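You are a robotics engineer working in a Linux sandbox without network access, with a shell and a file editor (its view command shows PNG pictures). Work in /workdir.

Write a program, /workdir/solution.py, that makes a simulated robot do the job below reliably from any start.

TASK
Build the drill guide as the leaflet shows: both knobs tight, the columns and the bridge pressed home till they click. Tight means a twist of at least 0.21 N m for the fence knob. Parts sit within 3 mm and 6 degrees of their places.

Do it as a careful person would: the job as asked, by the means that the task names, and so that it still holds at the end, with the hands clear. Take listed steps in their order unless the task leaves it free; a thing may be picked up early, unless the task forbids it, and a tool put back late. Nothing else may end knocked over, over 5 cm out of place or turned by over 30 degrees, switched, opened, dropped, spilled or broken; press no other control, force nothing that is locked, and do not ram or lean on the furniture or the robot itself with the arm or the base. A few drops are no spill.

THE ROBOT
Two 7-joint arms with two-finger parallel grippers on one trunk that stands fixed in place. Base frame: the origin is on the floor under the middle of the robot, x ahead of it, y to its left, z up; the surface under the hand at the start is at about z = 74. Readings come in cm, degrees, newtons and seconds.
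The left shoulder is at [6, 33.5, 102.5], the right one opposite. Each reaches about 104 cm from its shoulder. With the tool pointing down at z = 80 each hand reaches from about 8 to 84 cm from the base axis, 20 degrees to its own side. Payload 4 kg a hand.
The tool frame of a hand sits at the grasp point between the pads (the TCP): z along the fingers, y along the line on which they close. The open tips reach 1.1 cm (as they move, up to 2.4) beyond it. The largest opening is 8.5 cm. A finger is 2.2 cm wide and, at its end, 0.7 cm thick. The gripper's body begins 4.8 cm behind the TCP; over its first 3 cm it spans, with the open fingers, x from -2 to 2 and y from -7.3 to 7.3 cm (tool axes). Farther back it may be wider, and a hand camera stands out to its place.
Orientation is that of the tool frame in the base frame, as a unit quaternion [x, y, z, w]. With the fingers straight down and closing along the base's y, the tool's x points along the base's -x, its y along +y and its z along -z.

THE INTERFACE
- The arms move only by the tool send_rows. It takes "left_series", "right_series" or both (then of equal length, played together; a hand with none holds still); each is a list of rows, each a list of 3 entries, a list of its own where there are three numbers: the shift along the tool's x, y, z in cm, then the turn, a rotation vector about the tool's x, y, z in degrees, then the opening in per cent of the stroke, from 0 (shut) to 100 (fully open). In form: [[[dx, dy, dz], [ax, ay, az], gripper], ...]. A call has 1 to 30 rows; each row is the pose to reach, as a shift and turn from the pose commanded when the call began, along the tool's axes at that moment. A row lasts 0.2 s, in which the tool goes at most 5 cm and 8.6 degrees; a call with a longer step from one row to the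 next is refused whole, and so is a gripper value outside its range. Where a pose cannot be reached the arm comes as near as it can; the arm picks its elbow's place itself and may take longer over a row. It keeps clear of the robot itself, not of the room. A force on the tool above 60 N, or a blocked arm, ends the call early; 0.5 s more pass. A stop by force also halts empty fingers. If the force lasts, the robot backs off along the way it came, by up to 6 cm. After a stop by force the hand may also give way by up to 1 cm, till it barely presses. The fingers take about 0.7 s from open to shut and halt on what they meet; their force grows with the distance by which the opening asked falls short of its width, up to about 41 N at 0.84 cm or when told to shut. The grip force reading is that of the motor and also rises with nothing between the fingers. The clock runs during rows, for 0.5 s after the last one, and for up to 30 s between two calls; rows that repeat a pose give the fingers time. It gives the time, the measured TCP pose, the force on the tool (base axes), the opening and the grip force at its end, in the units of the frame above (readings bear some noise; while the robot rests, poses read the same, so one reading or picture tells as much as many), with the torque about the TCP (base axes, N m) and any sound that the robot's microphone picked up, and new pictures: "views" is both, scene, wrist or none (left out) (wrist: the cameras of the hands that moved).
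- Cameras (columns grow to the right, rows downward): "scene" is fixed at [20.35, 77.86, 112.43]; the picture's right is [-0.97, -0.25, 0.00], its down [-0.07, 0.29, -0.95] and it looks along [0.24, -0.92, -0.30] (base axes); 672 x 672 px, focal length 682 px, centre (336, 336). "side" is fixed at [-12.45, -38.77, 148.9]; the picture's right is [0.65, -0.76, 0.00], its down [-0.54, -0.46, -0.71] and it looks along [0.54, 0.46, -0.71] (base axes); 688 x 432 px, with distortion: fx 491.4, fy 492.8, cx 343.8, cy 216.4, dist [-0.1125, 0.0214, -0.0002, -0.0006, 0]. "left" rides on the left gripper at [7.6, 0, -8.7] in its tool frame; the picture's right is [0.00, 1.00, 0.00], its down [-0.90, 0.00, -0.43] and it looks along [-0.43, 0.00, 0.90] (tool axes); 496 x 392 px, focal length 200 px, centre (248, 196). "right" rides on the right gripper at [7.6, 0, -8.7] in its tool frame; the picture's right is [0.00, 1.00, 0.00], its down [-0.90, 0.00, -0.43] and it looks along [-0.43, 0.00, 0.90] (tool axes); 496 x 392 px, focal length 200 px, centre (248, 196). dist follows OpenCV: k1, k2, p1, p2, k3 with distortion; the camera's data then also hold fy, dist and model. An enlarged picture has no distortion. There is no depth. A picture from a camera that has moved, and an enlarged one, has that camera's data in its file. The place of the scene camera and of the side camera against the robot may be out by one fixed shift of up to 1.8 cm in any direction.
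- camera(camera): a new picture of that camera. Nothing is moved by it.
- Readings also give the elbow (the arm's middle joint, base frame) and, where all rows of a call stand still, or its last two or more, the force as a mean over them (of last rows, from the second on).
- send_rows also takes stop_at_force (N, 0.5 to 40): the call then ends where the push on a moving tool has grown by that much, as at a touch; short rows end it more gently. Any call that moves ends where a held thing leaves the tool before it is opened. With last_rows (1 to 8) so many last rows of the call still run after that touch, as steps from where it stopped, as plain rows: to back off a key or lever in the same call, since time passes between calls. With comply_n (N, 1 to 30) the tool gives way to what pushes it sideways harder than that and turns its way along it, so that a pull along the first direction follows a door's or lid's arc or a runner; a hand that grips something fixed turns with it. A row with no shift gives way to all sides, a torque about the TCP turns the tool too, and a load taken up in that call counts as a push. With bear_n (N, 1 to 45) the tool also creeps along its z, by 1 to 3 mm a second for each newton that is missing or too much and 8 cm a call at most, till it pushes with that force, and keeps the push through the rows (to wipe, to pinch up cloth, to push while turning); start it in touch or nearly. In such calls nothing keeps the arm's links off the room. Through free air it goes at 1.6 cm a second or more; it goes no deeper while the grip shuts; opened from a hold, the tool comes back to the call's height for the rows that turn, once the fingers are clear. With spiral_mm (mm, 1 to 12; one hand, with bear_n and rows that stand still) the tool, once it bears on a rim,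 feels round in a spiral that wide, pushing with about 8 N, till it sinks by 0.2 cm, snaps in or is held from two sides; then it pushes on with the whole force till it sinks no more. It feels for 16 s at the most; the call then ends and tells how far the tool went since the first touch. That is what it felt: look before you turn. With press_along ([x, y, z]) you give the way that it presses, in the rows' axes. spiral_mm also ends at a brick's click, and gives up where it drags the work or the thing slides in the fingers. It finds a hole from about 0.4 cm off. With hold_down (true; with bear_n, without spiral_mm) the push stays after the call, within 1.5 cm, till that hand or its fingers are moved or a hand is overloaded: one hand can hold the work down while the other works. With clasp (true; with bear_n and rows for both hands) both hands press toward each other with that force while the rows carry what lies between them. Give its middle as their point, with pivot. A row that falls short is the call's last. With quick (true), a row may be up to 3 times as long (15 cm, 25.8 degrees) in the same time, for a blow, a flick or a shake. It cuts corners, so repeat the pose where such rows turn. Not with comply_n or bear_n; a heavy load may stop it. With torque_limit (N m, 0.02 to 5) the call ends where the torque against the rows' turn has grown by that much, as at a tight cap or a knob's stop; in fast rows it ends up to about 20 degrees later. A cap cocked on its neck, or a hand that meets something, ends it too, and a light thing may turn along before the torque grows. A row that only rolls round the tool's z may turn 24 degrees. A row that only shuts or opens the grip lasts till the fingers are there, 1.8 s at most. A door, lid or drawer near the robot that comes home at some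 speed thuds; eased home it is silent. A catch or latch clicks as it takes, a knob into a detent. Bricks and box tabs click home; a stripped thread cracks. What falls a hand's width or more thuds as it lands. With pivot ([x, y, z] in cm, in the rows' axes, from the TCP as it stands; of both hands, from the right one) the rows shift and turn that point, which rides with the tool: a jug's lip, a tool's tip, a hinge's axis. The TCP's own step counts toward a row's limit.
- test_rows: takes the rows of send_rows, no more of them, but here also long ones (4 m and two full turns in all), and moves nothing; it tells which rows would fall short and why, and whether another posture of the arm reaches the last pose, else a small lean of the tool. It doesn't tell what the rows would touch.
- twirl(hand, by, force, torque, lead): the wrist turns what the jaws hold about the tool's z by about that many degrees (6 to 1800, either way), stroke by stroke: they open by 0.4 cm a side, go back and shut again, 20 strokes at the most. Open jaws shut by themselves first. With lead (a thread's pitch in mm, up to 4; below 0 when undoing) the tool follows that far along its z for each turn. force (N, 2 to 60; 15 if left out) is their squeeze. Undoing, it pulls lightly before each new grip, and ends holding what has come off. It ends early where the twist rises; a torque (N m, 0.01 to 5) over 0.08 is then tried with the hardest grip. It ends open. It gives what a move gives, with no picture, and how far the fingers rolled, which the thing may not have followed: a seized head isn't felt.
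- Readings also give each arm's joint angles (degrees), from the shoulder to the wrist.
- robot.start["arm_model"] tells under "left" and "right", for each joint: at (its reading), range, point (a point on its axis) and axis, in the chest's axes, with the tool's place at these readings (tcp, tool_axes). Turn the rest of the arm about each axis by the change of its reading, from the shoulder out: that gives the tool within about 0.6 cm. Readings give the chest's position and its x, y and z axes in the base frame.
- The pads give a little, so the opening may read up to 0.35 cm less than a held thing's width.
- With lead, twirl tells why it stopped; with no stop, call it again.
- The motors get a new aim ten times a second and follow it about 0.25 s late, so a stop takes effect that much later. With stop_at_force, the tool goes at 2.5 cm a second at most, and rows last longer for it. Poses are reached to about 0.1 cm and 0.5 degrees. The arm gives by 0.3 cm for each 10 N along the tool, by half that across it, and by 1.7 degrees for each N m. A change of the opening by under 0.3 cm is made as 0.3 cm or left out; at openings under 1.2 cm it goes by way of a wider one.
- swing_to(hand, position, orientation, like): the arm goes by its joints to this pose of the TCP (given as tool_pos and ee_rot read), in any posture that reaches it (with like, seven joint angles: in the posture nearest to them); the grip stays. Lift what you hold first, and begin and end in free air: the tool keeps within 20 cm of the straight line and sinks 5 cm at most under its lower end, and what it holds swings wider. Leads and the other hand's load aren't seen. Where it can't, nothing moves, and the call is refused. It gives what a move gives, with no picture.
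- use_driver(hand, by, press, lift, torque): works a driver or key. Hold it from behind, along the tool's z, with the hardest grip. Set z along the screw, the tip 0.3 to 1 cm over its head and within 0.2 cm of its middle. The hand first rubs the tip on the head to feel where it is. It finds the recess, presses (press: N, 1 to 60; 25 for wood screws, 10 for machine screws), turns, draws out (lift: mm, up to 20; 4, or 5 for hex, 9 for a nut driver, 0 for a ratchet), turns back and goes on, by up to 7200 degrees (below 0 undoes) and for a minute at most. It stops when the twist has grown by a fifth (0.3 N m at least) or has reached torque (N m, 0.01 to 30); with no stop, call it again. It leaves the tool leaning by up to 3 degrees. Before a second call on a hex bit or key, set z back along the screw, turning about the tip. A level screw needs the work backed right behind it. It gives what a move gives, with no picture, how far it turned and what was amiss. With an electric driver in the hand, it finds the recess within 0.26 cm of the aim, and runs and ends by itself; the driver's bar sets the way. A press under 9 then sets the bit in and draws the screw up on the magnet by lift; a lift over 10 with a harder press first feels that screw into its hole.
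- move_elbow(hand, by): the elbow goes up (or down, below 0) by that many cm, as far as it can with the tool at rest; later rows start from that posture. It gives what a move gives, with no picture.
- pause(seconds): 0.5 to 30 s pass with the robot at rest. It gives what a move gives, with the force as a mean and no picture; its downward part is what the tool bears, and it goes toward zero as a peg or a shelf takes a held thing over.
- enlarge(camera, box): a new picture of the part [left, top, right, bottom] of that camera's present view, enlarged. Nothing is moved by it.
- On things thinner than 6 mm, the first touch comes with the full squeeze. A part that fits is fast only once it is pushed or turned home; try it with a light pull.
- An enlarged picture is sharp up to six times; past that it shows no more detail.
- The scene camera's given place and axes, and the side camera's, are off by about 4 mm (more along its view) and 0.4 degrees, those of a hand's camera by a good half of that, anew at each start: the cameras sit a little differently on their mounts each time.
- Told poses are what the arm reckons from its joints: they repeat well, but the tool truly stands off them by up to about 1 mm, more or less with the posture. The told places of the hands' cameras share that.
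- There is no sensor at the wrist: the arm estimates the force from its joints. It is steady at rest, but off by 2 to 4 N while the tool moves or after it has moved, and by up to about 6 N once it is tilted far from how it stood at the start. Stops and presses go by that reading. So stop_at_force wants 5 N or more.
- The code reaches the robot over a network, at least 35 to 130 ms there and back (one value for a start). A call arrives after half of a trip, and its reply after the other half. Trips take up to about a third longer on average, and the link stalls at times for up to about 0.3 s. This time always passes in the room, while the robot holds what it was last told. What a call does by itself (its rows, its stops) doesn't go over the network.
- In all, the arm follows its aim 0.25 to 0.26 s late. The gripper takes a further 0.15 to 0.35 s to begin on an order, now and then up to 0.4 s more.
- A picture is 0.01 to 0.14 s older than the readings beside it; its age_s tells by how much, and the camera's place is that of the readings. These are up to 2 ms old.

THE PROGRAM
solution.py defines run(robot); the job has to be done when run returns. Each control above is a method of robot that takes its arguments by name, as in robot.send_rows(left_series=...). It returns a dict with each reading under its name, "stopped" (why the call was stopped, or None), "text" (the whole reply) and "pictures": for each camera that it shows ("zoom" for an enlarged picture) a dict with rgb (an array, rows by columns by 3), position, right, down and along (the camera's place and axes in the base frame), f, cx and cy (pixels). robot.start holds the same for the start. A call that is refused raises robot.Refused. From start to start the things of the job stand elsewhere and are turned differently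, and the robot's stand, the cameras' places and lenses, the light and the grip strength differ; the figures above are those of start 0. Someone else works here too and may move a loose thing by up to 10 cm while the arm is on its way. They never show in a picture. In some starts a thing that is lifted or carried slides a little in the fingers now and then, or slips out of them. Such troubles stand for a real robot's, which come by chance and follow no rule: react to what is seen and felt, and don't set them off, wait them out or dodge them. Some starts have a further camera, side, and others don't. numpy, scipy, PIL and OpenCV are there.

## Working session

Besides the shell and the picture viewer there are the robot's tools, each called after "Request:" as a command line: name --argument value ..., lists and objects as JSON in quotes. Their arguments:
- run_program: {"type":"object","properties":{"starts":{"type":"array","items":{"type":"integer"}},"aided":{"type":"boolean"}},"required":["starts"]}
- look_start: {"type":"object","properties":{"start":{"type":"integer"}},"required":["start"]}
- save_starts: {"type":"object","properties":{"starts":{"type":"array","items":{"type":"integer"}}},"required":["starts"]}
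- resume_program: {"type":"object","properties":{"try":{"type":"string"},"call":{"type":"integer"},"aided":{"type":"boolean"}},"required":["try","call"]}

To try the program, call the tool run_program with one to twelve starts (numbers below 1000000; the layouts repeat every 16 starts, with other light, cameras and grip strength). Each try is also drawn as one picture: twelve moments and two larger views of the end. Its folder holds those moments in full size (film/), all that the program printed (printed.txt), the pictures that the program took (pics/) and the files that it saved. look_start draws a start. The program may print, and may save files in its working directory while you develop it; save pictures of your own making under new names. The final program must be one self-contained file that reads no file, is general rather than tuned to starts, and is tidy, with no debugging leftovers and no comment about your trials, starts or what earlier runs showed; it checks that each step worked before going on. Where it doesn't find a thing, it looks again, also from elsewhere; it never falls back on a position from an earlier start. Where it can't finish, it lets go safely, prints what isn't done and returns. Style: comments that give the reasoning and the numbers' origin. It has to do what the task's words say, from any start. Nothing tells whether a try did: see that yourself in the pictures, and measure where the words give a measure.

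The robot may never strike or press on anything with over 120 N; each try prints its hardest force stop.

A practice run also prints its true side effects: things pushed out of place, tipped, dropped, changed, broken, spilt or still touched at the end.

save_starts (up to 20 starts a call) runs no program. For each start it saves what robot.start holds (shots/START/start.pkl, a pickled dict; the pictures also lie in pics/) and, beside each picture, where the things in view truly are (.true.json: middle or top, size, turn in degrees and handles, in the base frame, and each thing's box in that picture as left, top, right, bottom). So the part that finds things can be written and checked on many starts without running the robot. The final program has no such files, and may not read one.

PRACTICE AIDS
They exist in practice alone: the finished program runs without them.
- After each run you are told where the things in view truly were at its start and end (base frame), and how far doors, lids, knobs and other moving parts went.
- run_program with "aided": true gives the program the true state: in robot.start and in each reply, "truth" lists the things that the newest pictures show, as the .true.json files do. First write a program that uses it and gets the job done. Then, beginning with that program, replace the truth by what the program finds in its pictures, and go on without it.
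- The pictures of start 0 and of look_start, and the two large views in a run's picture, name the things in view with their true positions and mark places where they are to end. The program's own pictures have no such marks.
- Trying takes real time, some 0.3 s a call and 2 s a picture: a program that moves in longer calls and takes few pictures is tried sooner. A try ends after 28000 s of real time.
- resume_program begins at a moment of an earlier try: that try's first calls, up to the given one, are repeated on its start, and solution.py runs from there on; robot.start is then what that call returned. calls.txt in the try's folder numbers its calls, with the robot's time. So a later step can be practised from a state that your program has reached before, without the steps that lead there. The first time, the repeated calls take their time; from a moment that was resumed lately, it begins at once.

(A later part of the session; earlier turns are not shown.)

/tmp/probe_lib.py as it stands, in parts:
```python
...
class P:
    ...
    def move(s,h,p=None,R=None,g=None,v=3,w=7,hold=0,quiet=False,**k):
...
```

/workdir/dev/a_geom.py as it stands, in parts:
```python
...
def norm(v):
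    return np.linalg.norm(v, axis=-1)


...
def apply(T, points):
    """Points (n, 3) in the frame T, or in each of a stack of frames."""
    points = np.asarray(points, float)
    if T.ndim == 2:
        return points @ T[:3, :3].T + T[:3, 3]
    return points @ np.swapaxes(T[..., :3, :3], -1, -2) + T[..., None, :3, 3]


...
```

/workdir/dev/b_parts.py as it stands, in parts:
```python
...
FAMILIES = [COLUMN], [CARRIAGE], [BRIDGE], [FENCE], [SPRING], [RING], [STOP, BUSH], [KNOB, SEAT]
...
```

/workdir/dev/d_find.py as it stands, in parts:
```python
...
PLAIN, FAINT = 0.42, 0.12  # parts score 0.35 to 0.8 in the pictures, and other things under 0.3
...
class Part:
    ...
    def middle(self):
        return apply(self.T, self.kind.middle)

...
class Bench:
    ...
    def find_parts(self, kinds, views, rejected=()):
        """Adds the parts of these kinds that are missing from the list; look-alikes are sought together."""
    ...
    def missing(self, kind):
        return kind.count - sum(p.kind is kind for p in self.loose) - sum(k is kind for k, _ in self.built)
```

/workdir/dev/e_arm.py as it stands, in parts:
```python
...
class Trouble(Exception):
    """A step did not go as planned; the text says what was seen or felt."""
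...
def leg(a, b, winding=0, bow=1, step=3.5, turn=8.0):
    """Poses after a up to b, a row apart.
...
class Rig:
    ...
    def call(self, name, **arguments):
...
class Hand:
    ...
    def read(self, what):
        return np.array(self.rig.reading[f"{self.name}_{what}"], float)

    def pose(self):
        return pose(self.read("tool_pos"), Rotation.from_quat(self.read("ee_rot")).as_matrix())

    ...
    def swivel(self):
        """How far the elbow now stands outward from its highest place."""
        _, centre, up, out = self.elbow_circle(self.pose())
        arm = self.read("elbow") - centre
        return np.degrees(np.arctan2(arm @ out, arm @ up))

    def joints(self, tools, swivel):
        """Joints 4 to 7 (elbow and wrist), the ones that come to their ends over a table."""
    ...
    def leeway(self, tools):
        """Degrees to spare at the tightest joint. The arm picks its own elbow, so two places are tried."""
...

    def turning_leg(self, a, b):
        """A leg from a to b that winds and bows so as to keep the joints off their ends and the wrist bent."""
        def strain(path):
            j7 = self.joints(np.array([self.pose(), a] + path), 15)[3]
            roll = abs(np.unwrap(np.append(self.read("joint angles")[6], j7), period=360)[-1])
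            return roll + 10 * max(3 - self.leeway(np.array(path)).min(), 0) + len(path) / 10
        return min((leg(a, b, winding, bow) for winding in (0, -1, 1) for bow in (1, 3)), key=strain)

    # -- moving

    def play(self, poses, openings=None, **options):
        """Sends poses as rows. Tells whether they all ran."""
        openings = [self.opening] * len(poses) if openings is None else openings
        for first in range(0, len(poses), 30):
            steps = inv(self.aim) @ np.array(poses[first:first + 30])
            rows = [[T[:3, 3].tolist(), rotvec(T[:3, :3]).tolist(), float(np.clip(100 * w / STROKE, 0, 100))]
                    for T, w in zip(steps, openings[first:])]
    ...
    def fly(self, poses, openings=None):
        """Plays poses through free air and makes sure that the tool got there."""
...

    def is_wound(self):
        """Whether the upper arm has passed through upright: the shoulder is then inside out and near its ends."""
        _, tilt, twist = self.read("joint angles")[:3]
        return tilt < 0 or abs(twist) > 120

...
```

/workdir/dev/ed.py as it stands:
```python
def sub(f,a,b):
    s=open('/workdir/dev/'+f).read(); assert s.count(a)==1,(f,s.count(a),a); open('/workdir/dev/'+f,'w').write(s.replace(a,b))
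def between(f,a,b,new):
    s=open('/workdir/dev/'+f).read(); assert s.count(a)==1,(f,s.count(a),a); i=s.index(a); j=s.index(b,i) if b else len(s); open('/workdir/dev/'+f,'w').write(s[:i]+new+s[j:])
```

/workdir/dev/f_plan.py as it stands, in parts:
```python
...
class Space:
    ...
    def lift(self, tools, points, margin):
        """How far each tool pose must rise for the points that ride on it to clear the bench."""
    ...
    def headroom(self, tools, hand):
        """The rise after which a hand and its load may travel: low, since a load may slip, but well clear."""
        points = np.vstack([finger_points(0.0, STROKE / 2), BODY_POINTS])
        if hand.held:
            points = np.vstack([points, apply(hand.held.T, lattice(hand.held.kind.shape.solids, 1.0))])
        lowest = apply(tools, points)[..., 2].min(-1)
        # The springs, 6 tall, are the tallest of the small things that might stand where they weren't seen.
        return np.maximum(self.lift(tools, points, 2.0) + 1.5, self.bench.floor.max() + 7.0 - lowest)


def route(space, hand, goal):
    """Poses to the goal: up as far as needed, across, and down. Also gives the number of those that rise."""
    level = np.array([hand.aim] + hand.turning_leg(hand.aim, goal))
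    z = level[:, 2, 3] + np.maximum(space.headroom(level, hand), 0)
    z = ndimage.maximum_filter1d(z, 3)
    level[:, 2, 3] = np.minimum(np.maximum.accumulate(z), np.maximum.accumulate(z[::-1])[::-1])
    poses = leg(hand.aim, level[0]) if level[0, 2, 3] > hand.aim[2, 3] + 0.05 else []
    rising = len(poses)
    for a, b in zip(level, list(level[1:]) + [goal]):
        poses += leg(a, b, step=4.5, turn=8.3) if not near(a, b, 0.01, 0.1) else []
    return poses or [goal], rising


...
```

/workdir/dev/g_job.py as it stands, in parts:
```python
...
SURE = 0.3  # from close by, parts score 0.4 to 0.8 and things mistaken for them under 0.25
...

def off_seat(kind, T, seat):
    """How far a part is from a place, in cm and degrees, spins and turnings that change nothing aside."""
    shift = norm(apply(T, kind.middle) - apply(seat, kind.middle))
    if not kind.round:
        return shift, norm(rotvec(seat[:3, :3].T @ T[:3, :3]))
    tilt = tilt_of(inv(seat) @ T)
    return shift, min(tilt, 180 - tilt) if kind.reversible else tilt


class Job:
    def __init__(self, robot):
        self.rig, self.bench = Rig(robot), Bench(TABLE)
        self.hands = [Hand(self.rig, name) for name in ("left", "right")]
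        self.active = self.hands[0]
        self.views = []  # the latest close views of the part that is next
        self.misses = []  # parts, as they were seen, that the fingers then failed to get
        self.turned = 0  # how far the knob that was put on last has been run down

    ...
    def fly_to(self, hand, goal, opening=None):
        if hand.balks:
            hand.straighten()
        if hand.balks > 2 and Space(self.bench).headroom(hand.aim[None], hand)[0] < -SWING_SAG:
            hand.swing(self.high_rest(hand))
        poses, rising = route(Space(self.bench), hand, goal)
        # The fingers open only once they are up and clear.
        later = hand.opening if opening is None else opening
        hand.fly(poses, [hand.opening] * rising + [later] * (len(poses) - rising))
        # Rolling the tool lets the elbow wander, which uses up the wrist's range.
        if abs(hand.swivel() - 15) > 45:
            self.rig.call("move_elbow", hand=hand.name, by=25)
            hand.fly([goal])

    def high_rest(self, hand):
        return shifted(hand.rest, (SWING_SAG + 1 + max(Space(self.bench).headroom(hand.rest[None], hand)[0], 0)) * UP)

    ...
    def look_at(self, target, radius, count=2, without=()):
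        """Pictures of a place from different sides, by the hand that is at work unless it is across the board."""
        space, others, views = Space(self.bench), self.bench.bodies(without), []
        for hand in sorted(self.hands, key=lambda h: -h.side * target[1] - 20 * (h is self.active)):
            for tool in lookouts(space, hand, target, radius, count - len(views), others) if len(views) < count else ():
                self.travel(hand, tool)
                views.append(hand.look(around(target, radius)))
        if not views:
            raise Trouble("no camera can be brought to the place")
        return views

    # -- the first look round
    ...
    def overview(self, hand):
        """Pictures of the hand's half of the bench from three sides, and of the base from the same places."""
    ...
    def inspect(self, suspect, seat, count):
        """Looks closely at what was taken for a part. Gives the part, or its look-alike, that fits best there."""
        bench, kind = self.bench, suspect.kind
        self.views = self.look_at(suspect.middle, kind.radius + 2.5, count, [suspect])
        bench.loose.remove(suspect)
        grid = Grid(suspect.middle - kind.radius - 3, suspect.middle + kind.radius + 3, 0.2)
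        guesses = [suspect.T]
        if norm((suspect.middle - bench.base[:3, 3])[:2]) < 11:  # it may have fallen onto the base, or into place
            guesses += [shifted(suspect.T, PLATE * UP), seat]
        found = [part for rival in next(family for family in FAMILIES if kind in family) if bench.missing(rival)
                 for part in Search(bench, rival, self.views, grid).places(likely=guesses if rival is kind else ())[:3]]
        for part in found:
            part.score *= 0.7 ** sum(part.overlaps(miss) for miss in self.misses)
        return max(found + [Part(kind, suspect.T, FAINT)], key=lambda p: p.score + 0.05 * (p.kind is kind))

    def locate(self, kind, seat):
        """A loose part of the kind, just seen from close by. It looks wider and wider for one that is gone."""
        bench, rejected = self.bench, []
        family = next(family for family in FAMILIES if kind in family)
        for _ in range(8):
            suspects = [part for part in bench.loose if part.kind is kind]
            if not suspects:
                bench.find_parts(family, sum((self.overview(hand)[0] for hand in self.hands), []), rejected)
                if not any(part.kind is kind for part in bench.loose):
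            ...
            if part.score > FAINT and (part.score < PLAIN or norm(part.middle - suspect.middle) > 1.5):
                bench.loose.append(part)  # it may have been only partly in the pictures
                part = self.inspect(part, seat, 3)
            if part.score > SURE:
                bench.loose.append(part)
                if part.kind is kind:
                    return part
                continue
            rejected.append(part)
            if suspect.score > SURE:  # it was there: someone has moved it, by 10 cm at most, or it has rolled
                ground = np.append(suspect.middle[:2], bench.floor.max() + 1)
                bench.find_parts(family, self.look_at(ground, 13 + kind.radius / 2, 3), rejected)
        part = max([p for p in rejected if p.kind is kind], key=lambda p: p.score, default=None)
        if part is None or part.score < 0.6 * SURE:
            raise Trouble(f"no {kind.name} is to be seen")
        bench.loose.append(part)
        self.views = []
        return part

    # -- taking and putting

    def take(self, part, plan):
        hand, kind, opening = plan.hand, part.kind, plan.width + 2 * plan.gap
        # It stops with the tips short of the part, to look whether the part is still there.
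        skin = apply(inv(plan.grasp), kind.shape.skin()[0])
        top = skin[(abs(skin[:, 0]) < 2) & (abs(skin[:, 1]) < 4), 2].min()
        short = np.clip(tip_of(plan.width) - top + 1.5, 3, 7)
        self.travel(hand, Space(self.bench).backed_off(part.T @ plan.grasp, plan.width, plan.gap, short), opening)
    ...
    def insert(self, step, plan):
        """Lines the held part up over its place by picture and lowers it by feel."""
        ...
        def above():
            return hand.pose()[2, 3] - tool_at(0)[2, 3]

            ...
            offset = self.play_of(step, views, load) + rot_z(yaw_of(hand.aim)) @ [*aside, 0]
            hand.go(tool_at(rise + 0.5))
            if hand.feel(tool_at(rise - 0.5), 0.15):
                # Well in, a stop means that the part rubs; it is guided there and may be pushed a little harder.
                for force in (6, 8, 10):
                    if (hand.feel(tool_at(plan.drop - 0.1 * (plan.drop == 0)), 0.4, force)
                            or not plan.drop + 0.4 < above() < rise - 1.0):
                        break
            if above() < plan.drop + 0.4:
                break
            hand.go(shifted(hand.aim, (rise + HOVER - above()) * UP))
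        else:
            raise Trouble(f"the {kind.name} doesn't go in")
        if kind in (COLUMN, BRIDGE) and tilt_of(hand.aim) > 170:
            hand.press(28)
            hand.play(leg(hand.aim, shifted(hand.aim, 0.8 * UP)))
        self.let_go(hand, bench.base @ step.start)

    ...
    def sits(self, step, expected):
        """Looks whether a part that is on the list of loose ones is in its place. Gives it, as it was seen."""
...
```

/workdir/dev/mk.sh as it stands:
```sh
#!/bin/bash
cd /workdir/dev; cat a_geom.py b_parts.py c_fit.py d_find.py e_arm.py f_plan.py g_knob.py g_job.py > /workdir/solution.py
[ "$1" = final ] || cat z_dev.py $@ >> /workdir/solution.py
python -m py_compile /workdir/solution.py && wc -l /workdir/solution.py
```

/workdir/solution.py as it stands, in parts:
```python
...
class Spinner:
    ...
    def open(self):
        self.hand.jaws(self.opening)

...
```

```bash
cd /workdir/dev; cat z_dev.py; cat replay.py; cat ed.py; cat lg.sh
```

```text
# ===== development wrapper (not part of the final program) =====
import pickle, time, traceback, os
np.set_printoptions(precision=2, suppress=True, linewidth=200)
_L = open('dev.txt', 'w') if __name__ != 'offline' else None
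_S = dict(job=None, n=0, truth={}, log=[], t0=time.time())
def _say(*a):
    j = _S['job']; line = '%4d %6.1f ' % (_S['n'], j.rig.reading['clock'] if j else 0) + ' '.join(str(x) for x in a)
    if _L: _L.write(line + '\n'); _L.flush()
    else: print(line)
def _rel(p):
    b = _S['job'].bench.base
    return np.asarray(p) - (_S.setdefault('B', b[:3, 3].copy()) if b is not None else 0)
_TN = {'bush':'drill bush','fence':'edge fence','spring':'return spring','carriage':'guide carriage','knob':'fence knob','column':'guide column','bridge':'top bridge'}
def _true(kind, T):
    pts = kind.shape.skin()[0]; c = apply(T, (pts.min(0) + pts.max(0)) / 2)
    L = [t for t in _S['truth'].get(_TN.get(kind.name, kind.name), [])]
    if not L: return ''
    t = min(L, key=lambda t: norm(np.array(t['centre']) - c))
    return 'ERR %s tilt %.0f/%s' % (c - t['centre'], tilt_of(T), t.get('tilt'))
class _Rec:
    def __init__(s, robot): s.r, s.start, s.Refused = robot, robot.start, robot.Refused
    def __getattr__(s, name):
        def f(**k):
            _S['n'] += 1
            try: r = getattr(s.r, name)(**k)
            except s.r.Refused as e:
                _S['log'].append((name, k, str(e))); _say('REFUSED', name, e); raise
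            _S['log'].append((name, k, r))
            if r.get('pictures') and r.get('truth') is not None:
                _S['truth'] = {}
                for t in r['truth']:
                    if 'centre' in t: _S['truth'].setdefault(t['name'], []).append(t)
            if name not in ('enlarge', 'camera'):
                h = k.get('hand') or ('left' if 'left_series' in k else 'right')
                extra = [l for l in r['text'].split('\n') if not l.startswith(('left_', 'right_', 'clock', 'chest')) and l.strip()]
                opt = {a: b for a, b in k.items() if 'series' not in a}
                _say('      .', h[0], len(k.get(h + '_series', [])), opt or '', _rel(r[h + '_tool_pos']) if 'B' in _S else r[h + '_tool_pos'], 'F', r[h + '_force'], 'Mz', r[h + '_moment'][2], 'w', r[h + '_gripper_width'], r[h + '_grip_force'],
                     [int(a) for a in r[h + '_joint angles']], ('!! ' + ' | '.join(extra)[:260]) if extra else '')
            return r
        return f
def _wrap(owner, name, show):
    f = getattr(owner, name) if not isinstance(owner, dict) else owner[name]
    def g(*a, **k):
        t = time.process_time()
        if owner is Job and name in ('do', 'tighten', 'press_home', 'lay_down', 'recover', 'find_guide', 'overview', 'seek_base'):
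            _say('>>', name, *[x.kind.name for x in a[1:2] if hasattr(x, 'kind')])
        try: r = f(*a, **k)
        except Trouble as e:
            if not hasattr(e, 'said'): e.said = 1; _say('TROUBLE', name, e)
            raise
        if show: _say(name, *show(r, *a, **k), '(%.0fs)' % (time.process_time() - t) if time.process_time() - t > 3 else '')
        return r
    owner.__setitem__(name, g) if isinstance(owner, dict) else setattr(owner, name, g)
def _part(p): return p.kind.name, _rel(p.middle), 'tilt %.0f yaw %.0f' % (tilt_of(p.T), yaw_of(p.T)), 'score %.2f' % p.score, _true(p.kind, p.T)
for _n in ('do', 'tighten', 'press_home', 'lay_down', 'recover', 'find_guide', 'overview', 'seek_base', 'insert', 'locate', 'look_at', 'travel', 'take', 'drag'): _wrap(Job, _n, None)
_wrap(Job, 'survey', lambda r, j: [j.bench.base[:3, 3], 'yaw %.2f' % yaw_of(j.bench.base), 'board', j.bench.board[:3, 3], *[('\n        mount', h.lens.mount[:3, 3], rotvec(h.lens.mount[:3, :3]), h.lens.gains) and '\n        mount %s %s %s' % (h.lens.mount[:3, 3], rotvec(h.lens.mount[:3, :3]), h.lens.gains) for h in j.hands], *['\n        ' + ' '.join(map(str, _part(p)[:4])) for p in j.bench.loose]])
_wrap(Job, 'touch_base', lambda r, j, h: ['%.3f' % r, 'was %.3f' % j.bench.base[2, 3]])
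_wrap(Bench, 'find_base', lambda r, b, v: ['%.2f' % r, b.base[:3, 3] if b.base is not None else None, b.base is not None and '%.1f' % yaw_of(b.base)])
_wrap(Job, 'inspect', lambda r, j, s, seat, n: [*_part(r), 'from', _rel(s.middle), '%.2f' % s.score])
_wrap(Job, 'sits', lambda r, j, k, s: [k.kind.name, bool(r)])
_wrap(globals(), 'calibrate', lambda r, *a: [r[0][:3, 3], '%.2f' % yaw_of(r[0]), '%.2f' % r[1]])
_wrap(globals(), 'plan_for', lambda r, b, p, *a: ['NONE'] if r[0] is None else [r[0].hand.name, r[1], 'cost %.1f gap %.2f drop %.1f lean %.0f %.0f' % (r[0].cost, r[0].gap, r[0].drop, 180 - tilt_of(p.T @ r[0].grasp), 180 - tilt_of(r[0].goal @ r[0].grasp)), 'held', apply(inv(r[0].grasp), p.kind.middle), 'goal', _rel(r[0].goal[:3, 3]), '%.0f' % tilt_of(r[0].goal)])
_wrap(globals(), 'plan_drag', lambda r, *a: [r[0].name, _rel(r[1][:3, 3]), lean_and_spin(r[1][:3, :3]), r[2]])
_wrap(Job, 'play_of', lambda r, *a: [r])
_wrap(globals(), 'steadying_pose', lambda r, *a: [_rel(r[:3, 3]), lean_and_spin(r[:3, :3])])
def _knob(r, sp, start, bias):
    T = _S['log'][-1][2].get('truth') or []; p = sp.hand.pose()[:3, 3]
    k = [t for t in T if t['name'] == 'fence knob']; b = [t for t in T if t['name'] == 'guide base']
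    k = min(k, key=lambda t: norm(t['centre'] - p)) if k else None
    return ['TW', r, 'bias %.2f' % bias, 'at', sp.angle - start, 'rel', k and b and wrap(k['yaw'] - b[0]['yaw']), b and b[0]['centre'][:2], b and b[0]['yaw']]
_wrap(Spinner, 'short_stroke', _knob)
_fit = fit_pose
def fit_pose(shape, T, views, slack, others=(), axes=np.eye(3), reaches=(0.25, 0.15, 0.1, 0.07), prior=None):
    import sys
    r = _fit(shape, T, views, slack, others, axes, reaches, prior)
    f = sys._getframe(1); who = f.f_code.co_name
    if who == 'scored': f = f.f_back; who = f.f_code.co_name
    if who in ('take', 'measure_hold', 'measure_guide', 'sits'):
        P = T if prior is None else prior; c = shape.skin()[0].mean(0)
        if who == 'sits': P = f.f_locals['part'].T
        kind = next((k for k in sum(FAMILIES, []) if k.shape is shape), None)
        _say('   fit', who, len(views), 'shift', (apply(r[0], c) - apply(P, c)) @ axes, 'turn', rotvec(r[0][:3, :3] @ P[:3, :3].T) @ axes, 'support %.2f' % r[1],
             _true(kind, r[0]) if kind else 'base %s %.1f' % (_rel(r[0][:3, 3]), yaw_of(r[0])))
    return r
_scored = scored
def scored(kind, T, views, others, slack):
    import sys
    p = _scored(kind, T, views, others, slack); f = sys._getframe(1); who = f.f_code.co_name
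    if who in ('take', 'sits'):
        P = f.f_locals['part'].T
        _say('   scored', who, len(views), '%.2f' % p.score, 'shift', p.middle - apply(P, kind.middle), 'turn %.1f' % off_seat(kind, p.T, P)[1], _true(kind, p.T))
    return p
_init = Job.__init__
def _new(self, robot): _init(self, robot); _S['job'] = self
Job.__init__ = _new
_run = run
def run(robot):
    try: _run(_Rec(robot))
    except Exception: _say(traceback.format_exc()); print(traceback.format_exc()[-900:])
    finally:
        import resource; _say('END real %.0f cpu %.0f rss %.0f' % (time.time() - _S['t0'], time.process_time(), resource.getrusage(resource.RUSAGE_SELF).ru_maxrss / 1024))
        if _L: pickle.dump((dict(robot.start), _S['log']), open('log.pkl', 'wb'))
"""replay(run, upto): runs the current dev code on a logged try; stops at call `upto` and gives the frames."""
import pickle, sys, numpy as np
class Stop(BaseException): pass
def replay(run, upto, src=None, quiet=True):
    start, log = pickle.load(open('/workdir/runs/%s/log.pkl' % run, 'rb'))
    G = {'__name__': 'offline'}
    exec(compile(open(src or '/workdir/runs/%s/solution.py' % run).read(), 'sol', 'exec'), G)
    if quiet: G['_say'] = lambda *a: None
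    class R:
        class Refused(Exception): pass
        n = 0
        def __getattr__(s, name):
            def f(**k):
                if s.n >= upto: 
                    e = Stop(); fr = sys._getframe(); e.frames = {}
                    while fr: e.frames.setdefault(fr.f_code.co_name, dict(fr.f_locals)); fr = fr.f_back
                    raise e
                nm, kk, r = log[s.n]; s.n += 1
                assert nm == name, (s.n, nm, name)
                if isinstance(r, str): raise s.Refused(r)
                return r
            return f
    r = R(); r.start = start
    try: G['run'](r)
    except Stop as e: return G, e.frames, log
def sub(f,a,b):
    s=open('/workdir/dev/'+f).read(); assert s.count(a)==1,(f,s.count(a),a); open('/workdir/dev/'+f,'w').write(s.replace(a,b))
def between(f,a,b,new):
    s=open('/workdir/dev/'+f).read(); assert s.count(a)==1,(f,s.count(a),a); i=s.index(a); j=s.index(b,i) if b else len(s); open('/workdir/dev/'+f,'w').write(s[:i]+new+s[j:])
#!/bin/bash
# lg.sh run [from to]: compact log
f=/workdir/runs/$1/dev.txt
sed -E 's/!! (left|right) joints allow a turn about the tool.s z of: \[[-0-9., ]*\] ?\|?//; s/\(left hand\)//; s/\(right hand\)//; s/the force on the tool changed by as much as was asked.*/TOUCH/; s/; the commanded pose now lies.*//; s/stop_at_force/saf/; s/ +/ /g' $f | awk -v a=${2:-0} -v b=${3:-99999} '($1+0>=a && $1+0<=b)'
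```

```bash
cd /workdir/dev; mkdir -p bak3; cp a_geom.py b_parts.py c_fit.py d_find.py e_arm.py f_plan.py g_knob.py g_job.py z_dev.py bak3/
cat > /tmp/e1.py <<'EOF'
import sys; sys.path.insert(0,'/workdir/dev')
from ed import *
# 1: search for lost parts
sub('g_job.py','''        if not views:
            raise Trouble("no camera can be brought to the place")
        return views
''','''        return views
''')
between('g_job.py','    def locate(self, kind, seat):','    # -- taking and putting','''    def confirm(self, suspect, seat):
        """Inspects a suspect, and again if the fit is poor or off centre: it may have been only partly in sight."""
        part = self.inspect(suspect, seat, 2)
        for good in (PLAIN, 0.0):
            if part.score > FAINT and (part.score < good or norm(part.middle - suspect.middle) > 1.5):
                self.bench.loose.append(part)
                suspect, part = part, self.inspect(part, seat, 3)
        return part

    def sweep(self, kind):
        """Yields pictures in which to seek a lost part: of the whole bench, then piece by piece from close by."""
        yield sum((self.overview(hand)[0] for hand in self.hands), [])
        pieces = apply(self.bench.board, list(itertools.product((-15, 2, 19), range(-36, 37, 18), [0])))
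        for piece in sorted(pieces, key=lambda p: norm(p - self.lost_at.get(kind, self.bench.base[:3, 3]))):
            yield self.look_at(piece, 13)

    def locate(self, kind, seat):
        """A loose part of the kind, just seen from close by. It looks wider and wider for one that is gone."""
        bench, rejected, sweep = self.bench, [], self.sweep(kind)
        while True:
            suspects = [part for part in bench.loose if part.kind is kind]
            if not suspects:
                views = next(sweep, None)
                if views is None:
                    break
                bench.find_parts(family_of(kind), views, rejected)
                continue
            suspect = min(suspects, key=lambda p: norm(p.middle - bench.base[:3, 3]) + 30 * (p.score < SURE))
            part = self.confirm(suspect, seat)
            if part.score > SURE:
                bench.loose.append(part)
                if part.kind is kind:
                    return part
                continue
            rejected += [part, Part(kind, suspect.T, 0.0)]
            if suspect.score > SURE:  # it was there: someone has moved it, by 10 cm at most, or it has rolled
                self.lost_at[kind] = np.append(suspect.middle[:2], bench.floor.max() + 1)
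                bench.find_parts(family_of(kind), self.look_at(self.lost_at[kind], 13 + kind.radius / 2, 3), rejected)
        # Nothing fits well anywhere, so the fingers try the best of the doubtful ones.
        part = max([p for p in rejected if p.kind is kind], key=lambda p: p.score, default=None)
        if part is None or part.score < 0.6 * SURE:
            raise Trouble(f"no {kind.name} is to be seen")
        bench.loose.append(part)
        self.views = []
        return part

''')
sub('g_job.py','''            rejected += [part, Part(kind, suspect.T, 0.0)]
''','''            rejected.append(part)
''')
sub('g_job.py','''        found = [part for rival in next(family for family in FAMILIES if kind in family) if bench.missing(rival)
''','''        found = [part for rival in family_of(kind) if bench.missing(rival)
''')
sub('g_job.py','''        self.turned = 0  # how far''','''        self.lost_at = {}  # for a kind of part, where one was missed last
        self.turned = 0  # how far''')
sub('g_job.py','''def off_seat(kind, T, seat):''','''def family_of(kind):
    return next(family for family in FAMILIES if kind in family)


def off_seat(kind, T, seat):''')
# 3: acceptance of an insertion
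sub('g_job.py','''            if above() < plan.drop + 0.4:
                break
''','''            # Once it is well in, 1 cm is allowed for its having slid in the fingers; a look will tell if it sits.
            if above() < max(plan.drop + 0.4, min(step.may_drop + 1.0, rise - 1.4)):
                break
''')
# 4: more room under a load
sub('f_plan.py','''        return np.maximum(self.lift(tools, points, 2.0) + 1.5, self.bench.floor.max() + 7.0 - lowest)
''','''        room = 3.0 if hand.held else 1.5  # a load may slide down in the fingers
        return np.maximum(self.lift(tools, points, 2.0) + room, self.bench.floor.max() + 7.0 - lowest)
''')
sub('f_plan.py','''        # The springs, 6 tall, are the tallest of the small things that might stand where they weren't seen.
        room = 3.0 if hand.held else 1.5  # a load may slide down in the fingers
''','''        room = 3.0 if hand.held else 1.5  # a load may slide down in the fingers
        # The springs, 6 tall, are the tallest of the small things that might stand where they weren't seen.
''')
# 2: elbow
between('f_plan.py','def route(space, hand, goal):','    poses = leg(hand.aim, level[0])','''def route(space, hand, goal):
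    """Poses to the goal: up as far as needed, across, and down. Also gives the number of those that rise."""
    def across(winding, bow):
        path = np.array([hand.aim] + leg(hand.aim, goal, winding, bow))
        z = ndimage.maximum_filter1d(path[:, 2, 3] + np.maximum(space.headroom(path, hand), 0), 3)
        path[:, 2, 3] = np.minimum(np.maximum.accumulate(z), np.maximum.accumulate(z[::-1])[::-1])
        return path

    level = min((across(winding, bow) for winding in (0, -1, 1) for bow in (1, 3)), key=hand.strain)
''')
between('e_arm.py','    def turning_leg(self, a, b):','    # -- moving','''    def strain(self, path):
        """A cost for a path from here that winds the wrist up, takes a joint to its end, or is long."""
        j7 = self.joints(np.vstack([self.pose()[None], path]), 15)[3]
        roll = abs(np.unwrap(np.append(self.read("joint angles")[6], j7), period=360)[-1])
        return roll + 10 * max(3 - self.leeway(path[1:]).min(), 0) + len(path) / 10

''')
sub('e_arm.py','''    def is_wound(self):''','''    def cruise(self, poses, openings):
        """Flies a long way. As the tool rolls the elbow wanders, so it is put back up after the move.

        Where a stray elbow could stretch the wrist and flip it over, this is done every few rows.
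        """
        bend = min(self.joints(np.array(poses), swivel)[2].min() for swivel in range(-60, 91, 30))
        rows, stray = (5, 35) if bend < 15 else (len(poses), 50)
        for first in range(0, len(poses), rows):
            self.fly(poses[first:first + rows], openings[first:first + rows])
            if abs(self.swivel() - 10) > stray:
                self.rig.call("move_elbow", hand=self.name, by=25)
                self.fly([self.aim])

    def is_wound(self):''')
between('g_job.py','        hand.fly(poses, [hand.opening] * rising','    def high_rest','''        hand.cruise(poses, [hand.opening] * rising + [later] * (len(poses) - rising))

''')
EOF
python /tmp/e1.py; grep -n "turning_leg" *.py; ./mk.sh; cat x_drop.py; cat t39.py
```

```text
p_survey.py:24:        try: h.fly(h.turning_leg(h.aim,T))
2431 /workdir/solution.py
for _s in STEPS:
    if _s.kind is KNOB: _s.seat = _s.midway = _s.start
Job.tighten = lambda self, step: None
_fly = Hand.fly; _D = dict(done=set(), rng=None)
def _dropfly(self, poses, openings=None):
    j = _S['job']
    if _D['rng'] is None: _D['rng'] = np.random.default_rng(int(abs(j.rig.robot.start['left_tool_pos'][0] * 1000 + j.rig.robot.start['right_tool_pos'][1] * 77)))
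    key = len(j.bench.built)
    if self.held and len(poses) > 5 and key not in _D['done']:
        _D['done'].add(key)
        if _D['rng'].random() < (0.3 if key < 2 else 0.5):
            n = max(2, int(len(poses) * _D['rng'].uniform(0.1, 0.95))); w = self.held_width + 1.0
            _say('DROP', self.held.kind.name, _rel(poses[n - 1][:3, 3]))
            self.play(poses[:n]); self.jaws(w); self.play([self.aim] * 2); self.jaws(0.0); self.check_hold()
    _fly(self, poses, openings)
Hand.fly = _dropfly
"""Dumps the state at each inspect / find_parts of logged runs to cache/D_run.pkl"""
import pickle, sys, numpy as np
class Stop(BaseException): pass
for run in sys.argv[1:]:
    start, log = pickle.load(open('/workdir/runs/%s/log.pkl' % run, 'rb'))
    G = {'__name__': 'offline'}
    exec(compile(open('/workdir/runs/%s/solution.py' % run).read(), 'sol', 'exec'), G)
    G['_say'] = lambda *a: None
    out = []
    def vw(v):
        f = v.told
        return dict(pic=dict(position=f[:3,3], right=f[:3,0], down=f[:3,1], along=f[:3,2], f=v.f, cx=v.middle[0]+.5, cy=v.middle[1]+.5, rgb=v.rgb), mount=v.lens.mount, gains=v.lens.gains, tool=v.screens[0][1], width=2*(v.screens[0][0].solids[1].centre[1]-v.screens[0][0].solids[1].core[1]))
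    def state(b):
        names = {id(G[n]): n for n in ('FIXTURES', 'TUB')}
        return dict(base=b.base.copy(), board=b.board, fixed=[(names[id(s)], T) for s, T in b.fixed], loose=[(p.kind.name, p.T, p.score) for p in b.loose], built=[(k.name, T) for k, T in b.built])
    def truth():
        T = {}
        return [t for t in log[r.n - 1][2].get('truth', []) if 'centre' in t]
    ins, fp = G['Job'].inspect, G['Bench'].find_parts
    def inspect(j, s, seat):
        sT = s.T.copy(); p = ins(j, s, seat)
        out.append(dict(what='inspect', n=r.n, kind=s.kind.name, suspect=sT, score=s.score, seat=seat, views=[vw(v) for v in j.views], got=(p.T.copy(), p.score), truth=truth(), **state(j.bench))); return p
    def find_parts(b, kinds, views, rejected=()):
        if r.n > 45: out.append(dict(what='find', n=r.n, kind=[k.name for k in kinds], views=[vw(v) for v in views], truth=truth(), **state(b)))
        return fp(b, kinds, views, rejected)
    G['Job'].inspect, G['Bench'].find_parts = inspect, find_parts
    class R:
        class Refused(Exception): pass
        n = 0
        def __getattr__(s, name):
            def f(**k):
                if s.n >= len(log) or sum(o['what']=='inspect' for o in out) > 16: raise Stop()
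                nm, kk, rr = log[s.n]; s.n += 1
                assert nm == name, (s.n, nm, name)
                return rr
            return f
    r = R(); r.start = start
    try: G['run'](r)
    except Stop: pass
    b = G['_S']['job'].bench
    pickle.dump(dict(start=start, floor=b.floor, clutter=b.clutter, cases=out), open('cache/D_%s.pkl' % run, 'wb')); print(run, len(out), flush=True)
```

```bash
cd /workdir/dev; cat > /tmp/e2.py <<'EOF'
import sys; sys.path.insert(0,'/workdir/dev')
from ed import *
sub('g_job.py','''        while True:
            suspects = [part''','''        for _ in range(60):
            suspects = [part''')
EOF
python /tmp/e2.py; ./mk.sh; cd /workdir; python - <<'EOF'
import ast,sys
src=open('solution.py').read()
try:
    import pyflakes.api, pyflakes.reporter
    pyflakes.api.check(src,'solution.py')
except ImportError: print('no pyflakes')
EOF
awk 'length>120{print FILENAME": "FNR": "length}' dev/[a-g]_*.py
```

```text
2431 /workdir/solution.py
no pyflakes
```

Request:
run_program --starts '[95,79,96,97,98,104]' --aided true

```text
start 95: the program ran to its end; ended at 1099 s after 626 calls; force stops 0; side effects: none; picture: runs/030_start95/film.png
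truly, at the start (base frame, cm): drill bush middle [37.4, 19.4, 76.3], turned 118.0 degrees; edge fence middle [37.6, -8.0, 76.5], turned -90.0 degrees; spring seat middle [33.0, -5.2, 75.7], turned 92.0 degrees; return spring middle [55.4, 9.3, 78.2], turned 59.0 degrees; spring seat middle [49.6, 6.4, 75.7], turned 105.0 degrees; return spring middle [49.8, 16.6, 78.2], turned 86.0 degrees; guide carriage middle [75.0, -14.7, 75.9], turned 85.0 degrees; depth stop middle [32.9, -11.5, 78.2], turned -82.0 degrees; stop ring middle [50.3, 22.3, 74.6], turned -143.0 degrees; fence knob middle [38.6, -29.7, 76.2], turned -152.0 degrees; guide column middle [61.5, 17.0, 83.5], turned 90.0 degrees; fence knob middle [34.3, -19.6, 76.2], turned -175.0 degrees; guide column middle [61.5, 10.5, 83.5], turned 90.0 degrees; top bridge middle [50.3, -29.1, 76.0], turned 141.0 degrees; blue work t-shirt middle [54.9, 35.7, 79.0], its own corners (two of the hem, then the upper outer ends) [[50.6, 25.8, 74.6], [52.5, 29.0, 74.5], [58.9, 26.0, 77.4], [57.4, 26.0, 74.8]], the middle of its top edge [57.0, 41.5, 82.2], 12% lying open; grey laundry tub middle [55.5, 36.0, 78.2], turned -90.0 degrees
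truly, at the end (base frame, cm): drill bush middle [53.9, -8.1, 76.4], turned 20.0 degrees; edge fence middle [47.6, -7.9, 76.5], turned -92.0 degrees; spring seat middle [54.1, -2.6, 79.5], turned -155.0 degrees; return spring middle [53.6, -13.5, 83.0], turned 125.0 degrees; spring seat middle [53.6, -13.6, 79.5], turned -111.0 degrees; return spring middle [54.1, -2.5, 83.0], turned -4.0 degrees; guide carriage middle [53.0, -8.0, 86.3], turned -92.0 degrees; depth stop middle [51.2, -5.5, 87.5], turned 25.0 degrees; stop ring middle [53.7, -13.6, 89.6], turned 140.0 degrees; fence knob middle [48.2, -4.4, 78.6], turned 179.0 degrees; guide column middle [54.1, -2.6, 84.7], turned -58.0 degrees; fence knob middle [47.9, -11.3, 78.6], turned -95.0 degrees; guide column middle [53.6, -13.6, 84.7], turned 130.0 degrees; top bridge middle [55.3, -8.2, 92.7], turned -92.0 degrees; earplug box middle [47.5, -46.5, 79.1], turned -98.0 degrees; folded blue work t-shirt middle [50.4, -54.9, 76.9], turned -89.0 degrees
The drill guide is built.

start 79: the program ran to its end; ended at 1188 s after 665 calls; force stops 0; side effects: none; picture: runs/030_start79/film.png
truly, at the start (base frame, cm): drill bush middle [37.4, 19.4, 76.3], turned 118.0 degrees; edge fence middle [37.6, -8.0, 76.5], turned -90.0 degrees; spring seat middle [33.0, -5.2, 75.7], turned 92.0 degrees; return spring middle [55.4, 9.3, 78.2], turned 59.0 degrees; spring seat middle [49.6, 6.4, 75.7], turned 105.0 degrees; return spring middle [49.8, 16.6, 78.2], turned 86.0 degrees; guide carriage middle [75.0, -14.7, 75.9], turned 85.0 degrees; depth stop middle [32.9, -11.5, 78.2], turned -82.0 degrees; stop ring middle [50.3, 22.3, 74.6], turned -143.0 degrees; fence knob middle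 [38.6, -29.7, 76.2], turned -152.0 degrees; guide column middle [61.5, 17.0, 83.5], turned 90.0 degrees; fence knob middle [34.3, -19.6, 76.2], turned -175.0 degrees; guide column middle [61.5, 10.5, 83.5], turned 90.0 degrees; top bridge middle [50.3, -29.1, 76.0], turned 141.0 degrees; blue work t-shirt middle [54.9, 35.7, 79.0], its own corners (two of the hem, then the upper outer ends) [[50.6, 25.8, 74.6], [52.4, 29.0, 74.5], [58.9, 26.0, 77.4], [57.4, 26.0, 74.8]], the middle of its top edge [57.0, 41.6, 82.2], 12% lying open; guide base middle [52.5, -8.0, 77.1], turned -90.0 degrees
truly, at the end (base frame, cm): drill bush middle [54.1, -8.1, 76.4], turned -94.0 degrees; edge fence middle [47.8, -8.1, 76.5], turned -92.0 degrees; spring seat middle [54.2, -2.7, 79.5], turned -40.0 degrees; return spring middle [54.0, -13.7, 83.0], turned 100.0 degrees; spring seat middle [54.0, -13.7, 79.5], turned 85.0 degrees; return spring middle [54.2, -2.6, 83.0], turned 113.0 degrees; guide carriage middle [53.2, -8.2, 86.3], turned -91.0 degrees; depth stop middle [51.4, -5.7, 87.5], turned -151.0 degrees; stop ring middle [53.9, -13.6, 89.6], turned 139.0 degrees; fence knob middle [48.3, -4.5, 78.6], turned 6.0 degrees; guide column middle [54.2, -2.7, 84.7], turned -65.0 degrees; fence knob middle [48.2, -11.5, 78.6], turned 159.0 degrees; guide column middle [53.9, -13.7, 84.7], turned -20.0 degrees; top bridge middle [55.5, -8.2, 92.7], turned -91.0 degrees; earplug box middle [47.5, -46.5, 79.1], turned -98.0 degrees; folded blue work t-shirt middle [50.4, -54.9, 76.9], turned -89.0 degrees
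spring seat: the spring seat has left the fingers
The drill guide is built.

start 96: the program ran to its end; ended at 1059 s after 652 calls; force stops 0; side effects: none; picture: runs/030_start96/film.png
truly, at the start (base frame, cm): drill bush middle [26.0, 14.0, 76.3], turned -54.0 degrees; edge fence middle [29.5, -6.4, 76.5], turned 81.0 degrees; spring seat middle [54.7, 11.1, 75.7], turned 157.0 degrees; return spring middle [43.5, 22.0, 78.2], turned -90.0 degrees; spring seat middle [32.5, 12.8, 75.7], turned -161.0 degrees; return spring middle [43.5, 15.5, 78.2], turned -90.0 degrees; guide carriage middle [51.3, -20.6, 80.6], turned -132.0 degrees; depth stop middle [24.0, -29.2, 78.2], turned -76.0 degrees; stop ring middle [41.3, 26.8, 75.3], turned -107.0 degrees; fence knob middle [32.8, -17.4, 76.2], turned 13.0 degrees; guide column middle [51.5, 22.0, 83.5], turned 90.0 degrees; fence knob middle [23.3, -4.2, 76.2], turned 46.0 degrees; guide column middle [51.5, 15.5, 83.5], turned 90.0 degrees; top bridge middle [38.8, -23.0, 76.0], turned -90.0 degrees; blue work t-shirt middle [44.9, 40.7, 79.0], its own corners (two of the hem, then the upper outer ends) [[40.6, 30.8, 74.6], [42.4, 34.0, 74.5], [48.9, 31.0, 77.4], [47.4, 31.0, 74.8]], the middle of its top edge [47.0, 46.6, 82.2], 12% lying open; grey laundry tub middle [45.5, 41.0, 78.2], turned -90.0 degrees
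truly, at the end (base frame, cm): drill bush middle [44.1, -3.1, 76.4], turned -57.0 degrees; edge fence middle [37.8, -2.9, 76.5], turned -91.0 degrees; spring seat middle [43.9, -8.5, 79.5], turned 178.0 degrees; return spring middle [44.3, 2.5, 83.0], turned 80.0 degrees; spring seat middle [44.3, 2.5, 79.5], turned 117.0 degrees; return spring middle [44.0, -8.5, 83.0], turned 86.0 degrees; guide carriage middle [43.3, -3.0, 86.3], turned -91.0 degrees; depth stop middle [41.4, -0.4, 87.5], turned 83.0 degrees; stop ring middle [44.0, -8.6, 89.6], turned 149.0 degrees; fence knob middle [38.2, -6.4, 78.6], turned -111.0 degrees; guide column middle [44.2, 2.5, 84.7], turned -67.0 degrees; fence knob middle [38.4, 0.6, 78.6], turned 7.0 degrees; guide column middle [44.0, -8.5, 84.7], turned -62.0 degrees; top bridge middle [45.6, -3.1, 92.7], turned -91.0 degrees; chalk reel middle [49.5, -41.6, 79.4], turned -78.0 degrees; blue work t-shirt middle [44.9, 40.7, 79.0], its own corners (two of the hem, then the upper outer ends) [[40.6, 30.8, 74.6], [42.4, 34.0, 74.5], [48.9, 31.0, 77.4], [47.4, 31.0, 74.8]], the middle of its top edge [47.0, 46.6, 82.2], 12% lying open
stop ring: the stop ring is no longer where it was seen
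The drill guide is built.

start 97: the program ran to its end; ended at 1017 s after 603 calls; force stops 0; side effects: none; picture: runs/030_start97/film.png
truly, at the start (base frame, cm): drill bush middle [27.9, 11.6, 76.3], turned -171.0 degrees; edge fence middle [32.6, 2.0, 76.5], turned -90.0 degrees; spring seat middle [39.8, 29.8, 75.7], turned 14.0 degrees; return spring middle [45.4, 25.2, 78.2], turned 41.0 degrees; spring seat middle [30.9, 31.6, 75.3], turned 153.0 degrees; return spring middle [48.5, 20.5, 78.2], turned -90.0 degrees; guide carriage middle [59.2, -20.2, 80.6], turned -94.0 degrees; depth stop middle [32.2, -20.2, 78.2], turned -147.0 degrees; stop ring middle [39.2, 17.0, 75.8], turned -16.0 degrees; fence knob middle [57.6, 4.2, 76.2], turned -129.0 degrees; guide column middle [56.5, 27.0, 83.5], turned 90.0 degrees; fence knob middle [37.4, -16.0, 76.2], turned 162.0 degrees; guide column middle [56.5, 20.5, 83.5], turned 90.0 degrees; top bridge middle [43.8, -18.0, 76.0], turned -90.0 degrees; blue work t-shirt middle [49.9, 45.7, 79.0], its own corners (two of the hem, then the upper outer ends) [[45.6, 35.8, 74.6], [47.4, 39.0, 74.5], [53.9, 36.0, 77.4], [52.4, 36.0, 74.8]], the middle of its top edge [52.0, 51.6, 82.2], 12% lying open; grey laundry tub middle [50.5, 46.0, 78.2], turned -90.0 degrees
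truly, at the end (base frame, cm): drill bush middle [48.9, 1.8, 76.4], turned 62.0 degrees; edge fence middle [42.6, 1.9, 76.5], turned -91.0 degrees; spring seat middle [48.8, -3.7, 79.5], turned -110.0 degrees; return spring middle [49.1, 7.4, 83.0], turned -40.0 degrees; spring seat middle [49.1, 7.3, 79.5], turned -93.0 degrees; return spring middle [48.8, -3.7, 83.0], turned 117.0 degrees; guide carriage middle [48.0, 1.9, 86.3], turned -91.0 degrees; depth stop middle [46.1, 4.5, 87.5], turned 76.0 degrees; stop ring middle [48.9, -3.7, 89.6], turned 171.0 degrees; fence knob middle [43.1, -1.6, 78.6], turned -178.0 degrees; guide column middle [49.1, 7.3, 84.7], turned -63.0 degrees; fence knob middle [43.2, 5.4, 78.6], turned 17.0 degrees; guide column middle [48.9, -3.7, 84.7], turned -62.0 degrees; top bridge middle [50.4, 1.8, 92.7], turned -90.0 degrees; blue work t-shirt middle [49.9, 45.7, 79.0], its own corners (two of the hem, then the upper outer ends) [[45.6, 35.8, 74.6], [47.4, 39.0, 74.5], [53.9, 36.0, 77.4], [52.4, 36.0, 74.8]], the middle of its top edge [52.0, 51.6, 82.2], 12% lying open; folded blue work t-shirt middle [45.4, -44.9, 76.9], turned -89.0 degrees
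The drill guide is built.

start 98: the program ran to its end; ended at 990 s after 610 calls; force stops 0; side effects: none; picture: runs/030_start98/film.png
truly, at the start (base frame, cm): drill bush middle [32.0, 6.6, 76.3], turned -147.0 degrees; edge fence middle [27.6, -3.0, 76.5], turned -90.0 degrees; spring seat middle [47.8, 23.6, 75.7], turned -172.0 degrees; return spring middle [39.5, 22.0, 78.2], turned -113.0 degrees; spring seat middle [56.5, 4.6, 75.2], turned 176.0 degrees; return spring middle [41.7, 14.4, 78.2], turned -88.0 degrees; guide carriage middle [49.1, -23.0, 81.0], turned -90.0 degrees; depth stop middle [23.1, -5.8, 78.2], turned -135.0 degrees; stop ring middle [23.8, 21.1, 75.8], turned -59.0 degrees; fence knob middle [31.0, -13.4, 76.2], turned 166.0 degrees; guide column middle [51.5, 22.0, 83.5], turned 90.0 degrees; fence knob middle [31.8, -22.9, 76.2], turned -35.0 degrees; guide column middle [51.5, 15.5, 83.5], turned 90.0 degrees; top bridge middle [38.8, -23.0, 76.0], turned -90.0 degrees; guide base middle [42.5, -3.0, 77.1], turned -90.0 degrees; earplug box middle [37.5, -41.5, 79.1], turned -98.0 degrees
truly, at the end (base frame, cm): drill bush middle [44.2, -3.2, 76.4], turned 152.0 degrees; edge fence middle [38.0, -3.0, 76.5], turned -91.0 degrees; spring seat middle [44.2, 2.4, 79.5], turned 66.0 degrees; return spring middle [44.3, 2.4, 83.0], turned 123.0 degrees; spring seat middle [44.1, -8.6, 79.5], turned -124.0 degrees; return spring middle [44.2, -8.6, 83.0], turned 179.0 degrees; guide carriage middle [43.3, -3.1, 86.3], turned -91.0 degrees; depth stop middle [41.4, -0.6, 87.5], turned 147.0 degrees; stop ring middle [44.1, -8.6, 89.6], turned -141.0 degrees; fence knob middle [38.3, -6.5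, 78.6], turned 24.0 degrees; guide column middle [44.3, 2.4, 84.7], turned -54.0 degrees; fence knob middle [38.5, 0.5, 78.6], turned -67.0 degrees; guide column middle [44.1, -8.6, 84.7], turned -63.0 degrees; top bridge middle [45.7, -3.2, 92.7], turned -91.0 degrees; blue work t-shirt middle [44.9, 40.6, 79.0], its own corners (two of the hem, then the upper outer ends) [[40.6, 30.8, 74.6], [42.5, 34.0, 74.5], [48.9, 31.0, 77.4], [47.4, 31.0, 74.8]], the middle of its top edge [47.0, 46.5, 82.2], 12% lying open; chalk reel middle [49.5, -41.6, 79.4], turned -78.0 degrees
The drill guide is built.

start 104: the program ran to its end; ended at 1126 s after 668 calls; force stops 0; side effects: none; picture: runs/030_start104/film.png
truly, at the start (base frame, cm): drill bush middle [33.6, 24.6, 76.3], turned -51.0 degrees; edge fence middle [37.6, -3.0, 76.5], turned -90.0 degrees; spring seat middle [55.4, 10.4, 75.7], turned 61.0 degrees; return spring middle [50.8, 22.7, 78.2], turned 47.0 degrees; spring seat middle [66.8, 7.1, 75.3], turned -90.0 degrees; return spring middle [49.9, 18.3, 78.2], turned 162.0 degrees; guide carriage middle [59.1, -23.0, 81.0], turned -90.0 degrees; depth stop middle [34.3, -13.8, 78.2], turned 153.0 degrees; stop ring middle [66.3, 14.3, 75.3], turned -24.0 degrees; fence knob middle [62.9, -12.1, 76.2], turned 176.0 degrees; guide column middle [61.5, 22.0, 83.5], turned 90.0 degrees; fence knob middle [41.6, -24.1, 76.2], turned -54.0 degrees; guide column middle [61.5, 15.5, 83.5], turned 90.0 degrees; top bridge middle [48.8, -23.0, 76.0], turned -90.0 degrees; guide base middle [52.5, -3.0, 77.1], turned -90.0 degrees; blue work t-shirt middle [54.9, 40.7, 79.0], its own corners (two of the hem, then the upper outer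 ends) [[50.6, 30.8, 74.6], [52.4, 34.0, 74.5], [58.9, 31.0, 77.4], [57.4, 31.0, 74.8]], the middle of its top edge [57.0, 46.6, 82.2], 12% lying open
truly, at the end (base frame, cm): drill bush middle [54.3, -3.0, 76.4], turned -13.0 degrees; edge fence middle [48.0, -3.0, 76.5], turned -90.0 degrees; spring seat middle [54.2, -8.5, 79.5], turned -130.0 degrees; return spring middle [54.3, 2.4, 83.0], turned 62.0 degrees; spring seat middle [54.3, 2.5, 79.5], turned 1.0 degrees; return spring middle [54.2, -8.6, 83.0], turned -54.0 degrees; guide carriage middle [53.4, -3.0, 86.3], turned -90.0 degrees; depth stop middle [51.5, -0.4, 87.5], turned -56.0 degrees; stop ring middle [54.2, -8.5, 89.6], turned 34.0 degrees; fence knob middle [48.4, -6.5, 78.6], turned 57.0 degrees; guide column middle [54.2, 2.5, 84.7], turned -51.0 degrees; fence knob middle [48.4, 0.5, 78.6], turned -144.0 degrees; guide column middle [54.2, -8.5, 84.7], turned -62.0 degrees; top bridge middle [55.7, -3.0, 92.7], turned -90.0 degrees; earplug box middle [47.5, -41.5, 79.1], turned -98.0 degrees; folded blue work t-shirt middle [50.4, -49.9, 76.9], turned -89.0 degrees
stop ring: the stop ring is no longer where it was seen
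The drill guide is built.
```

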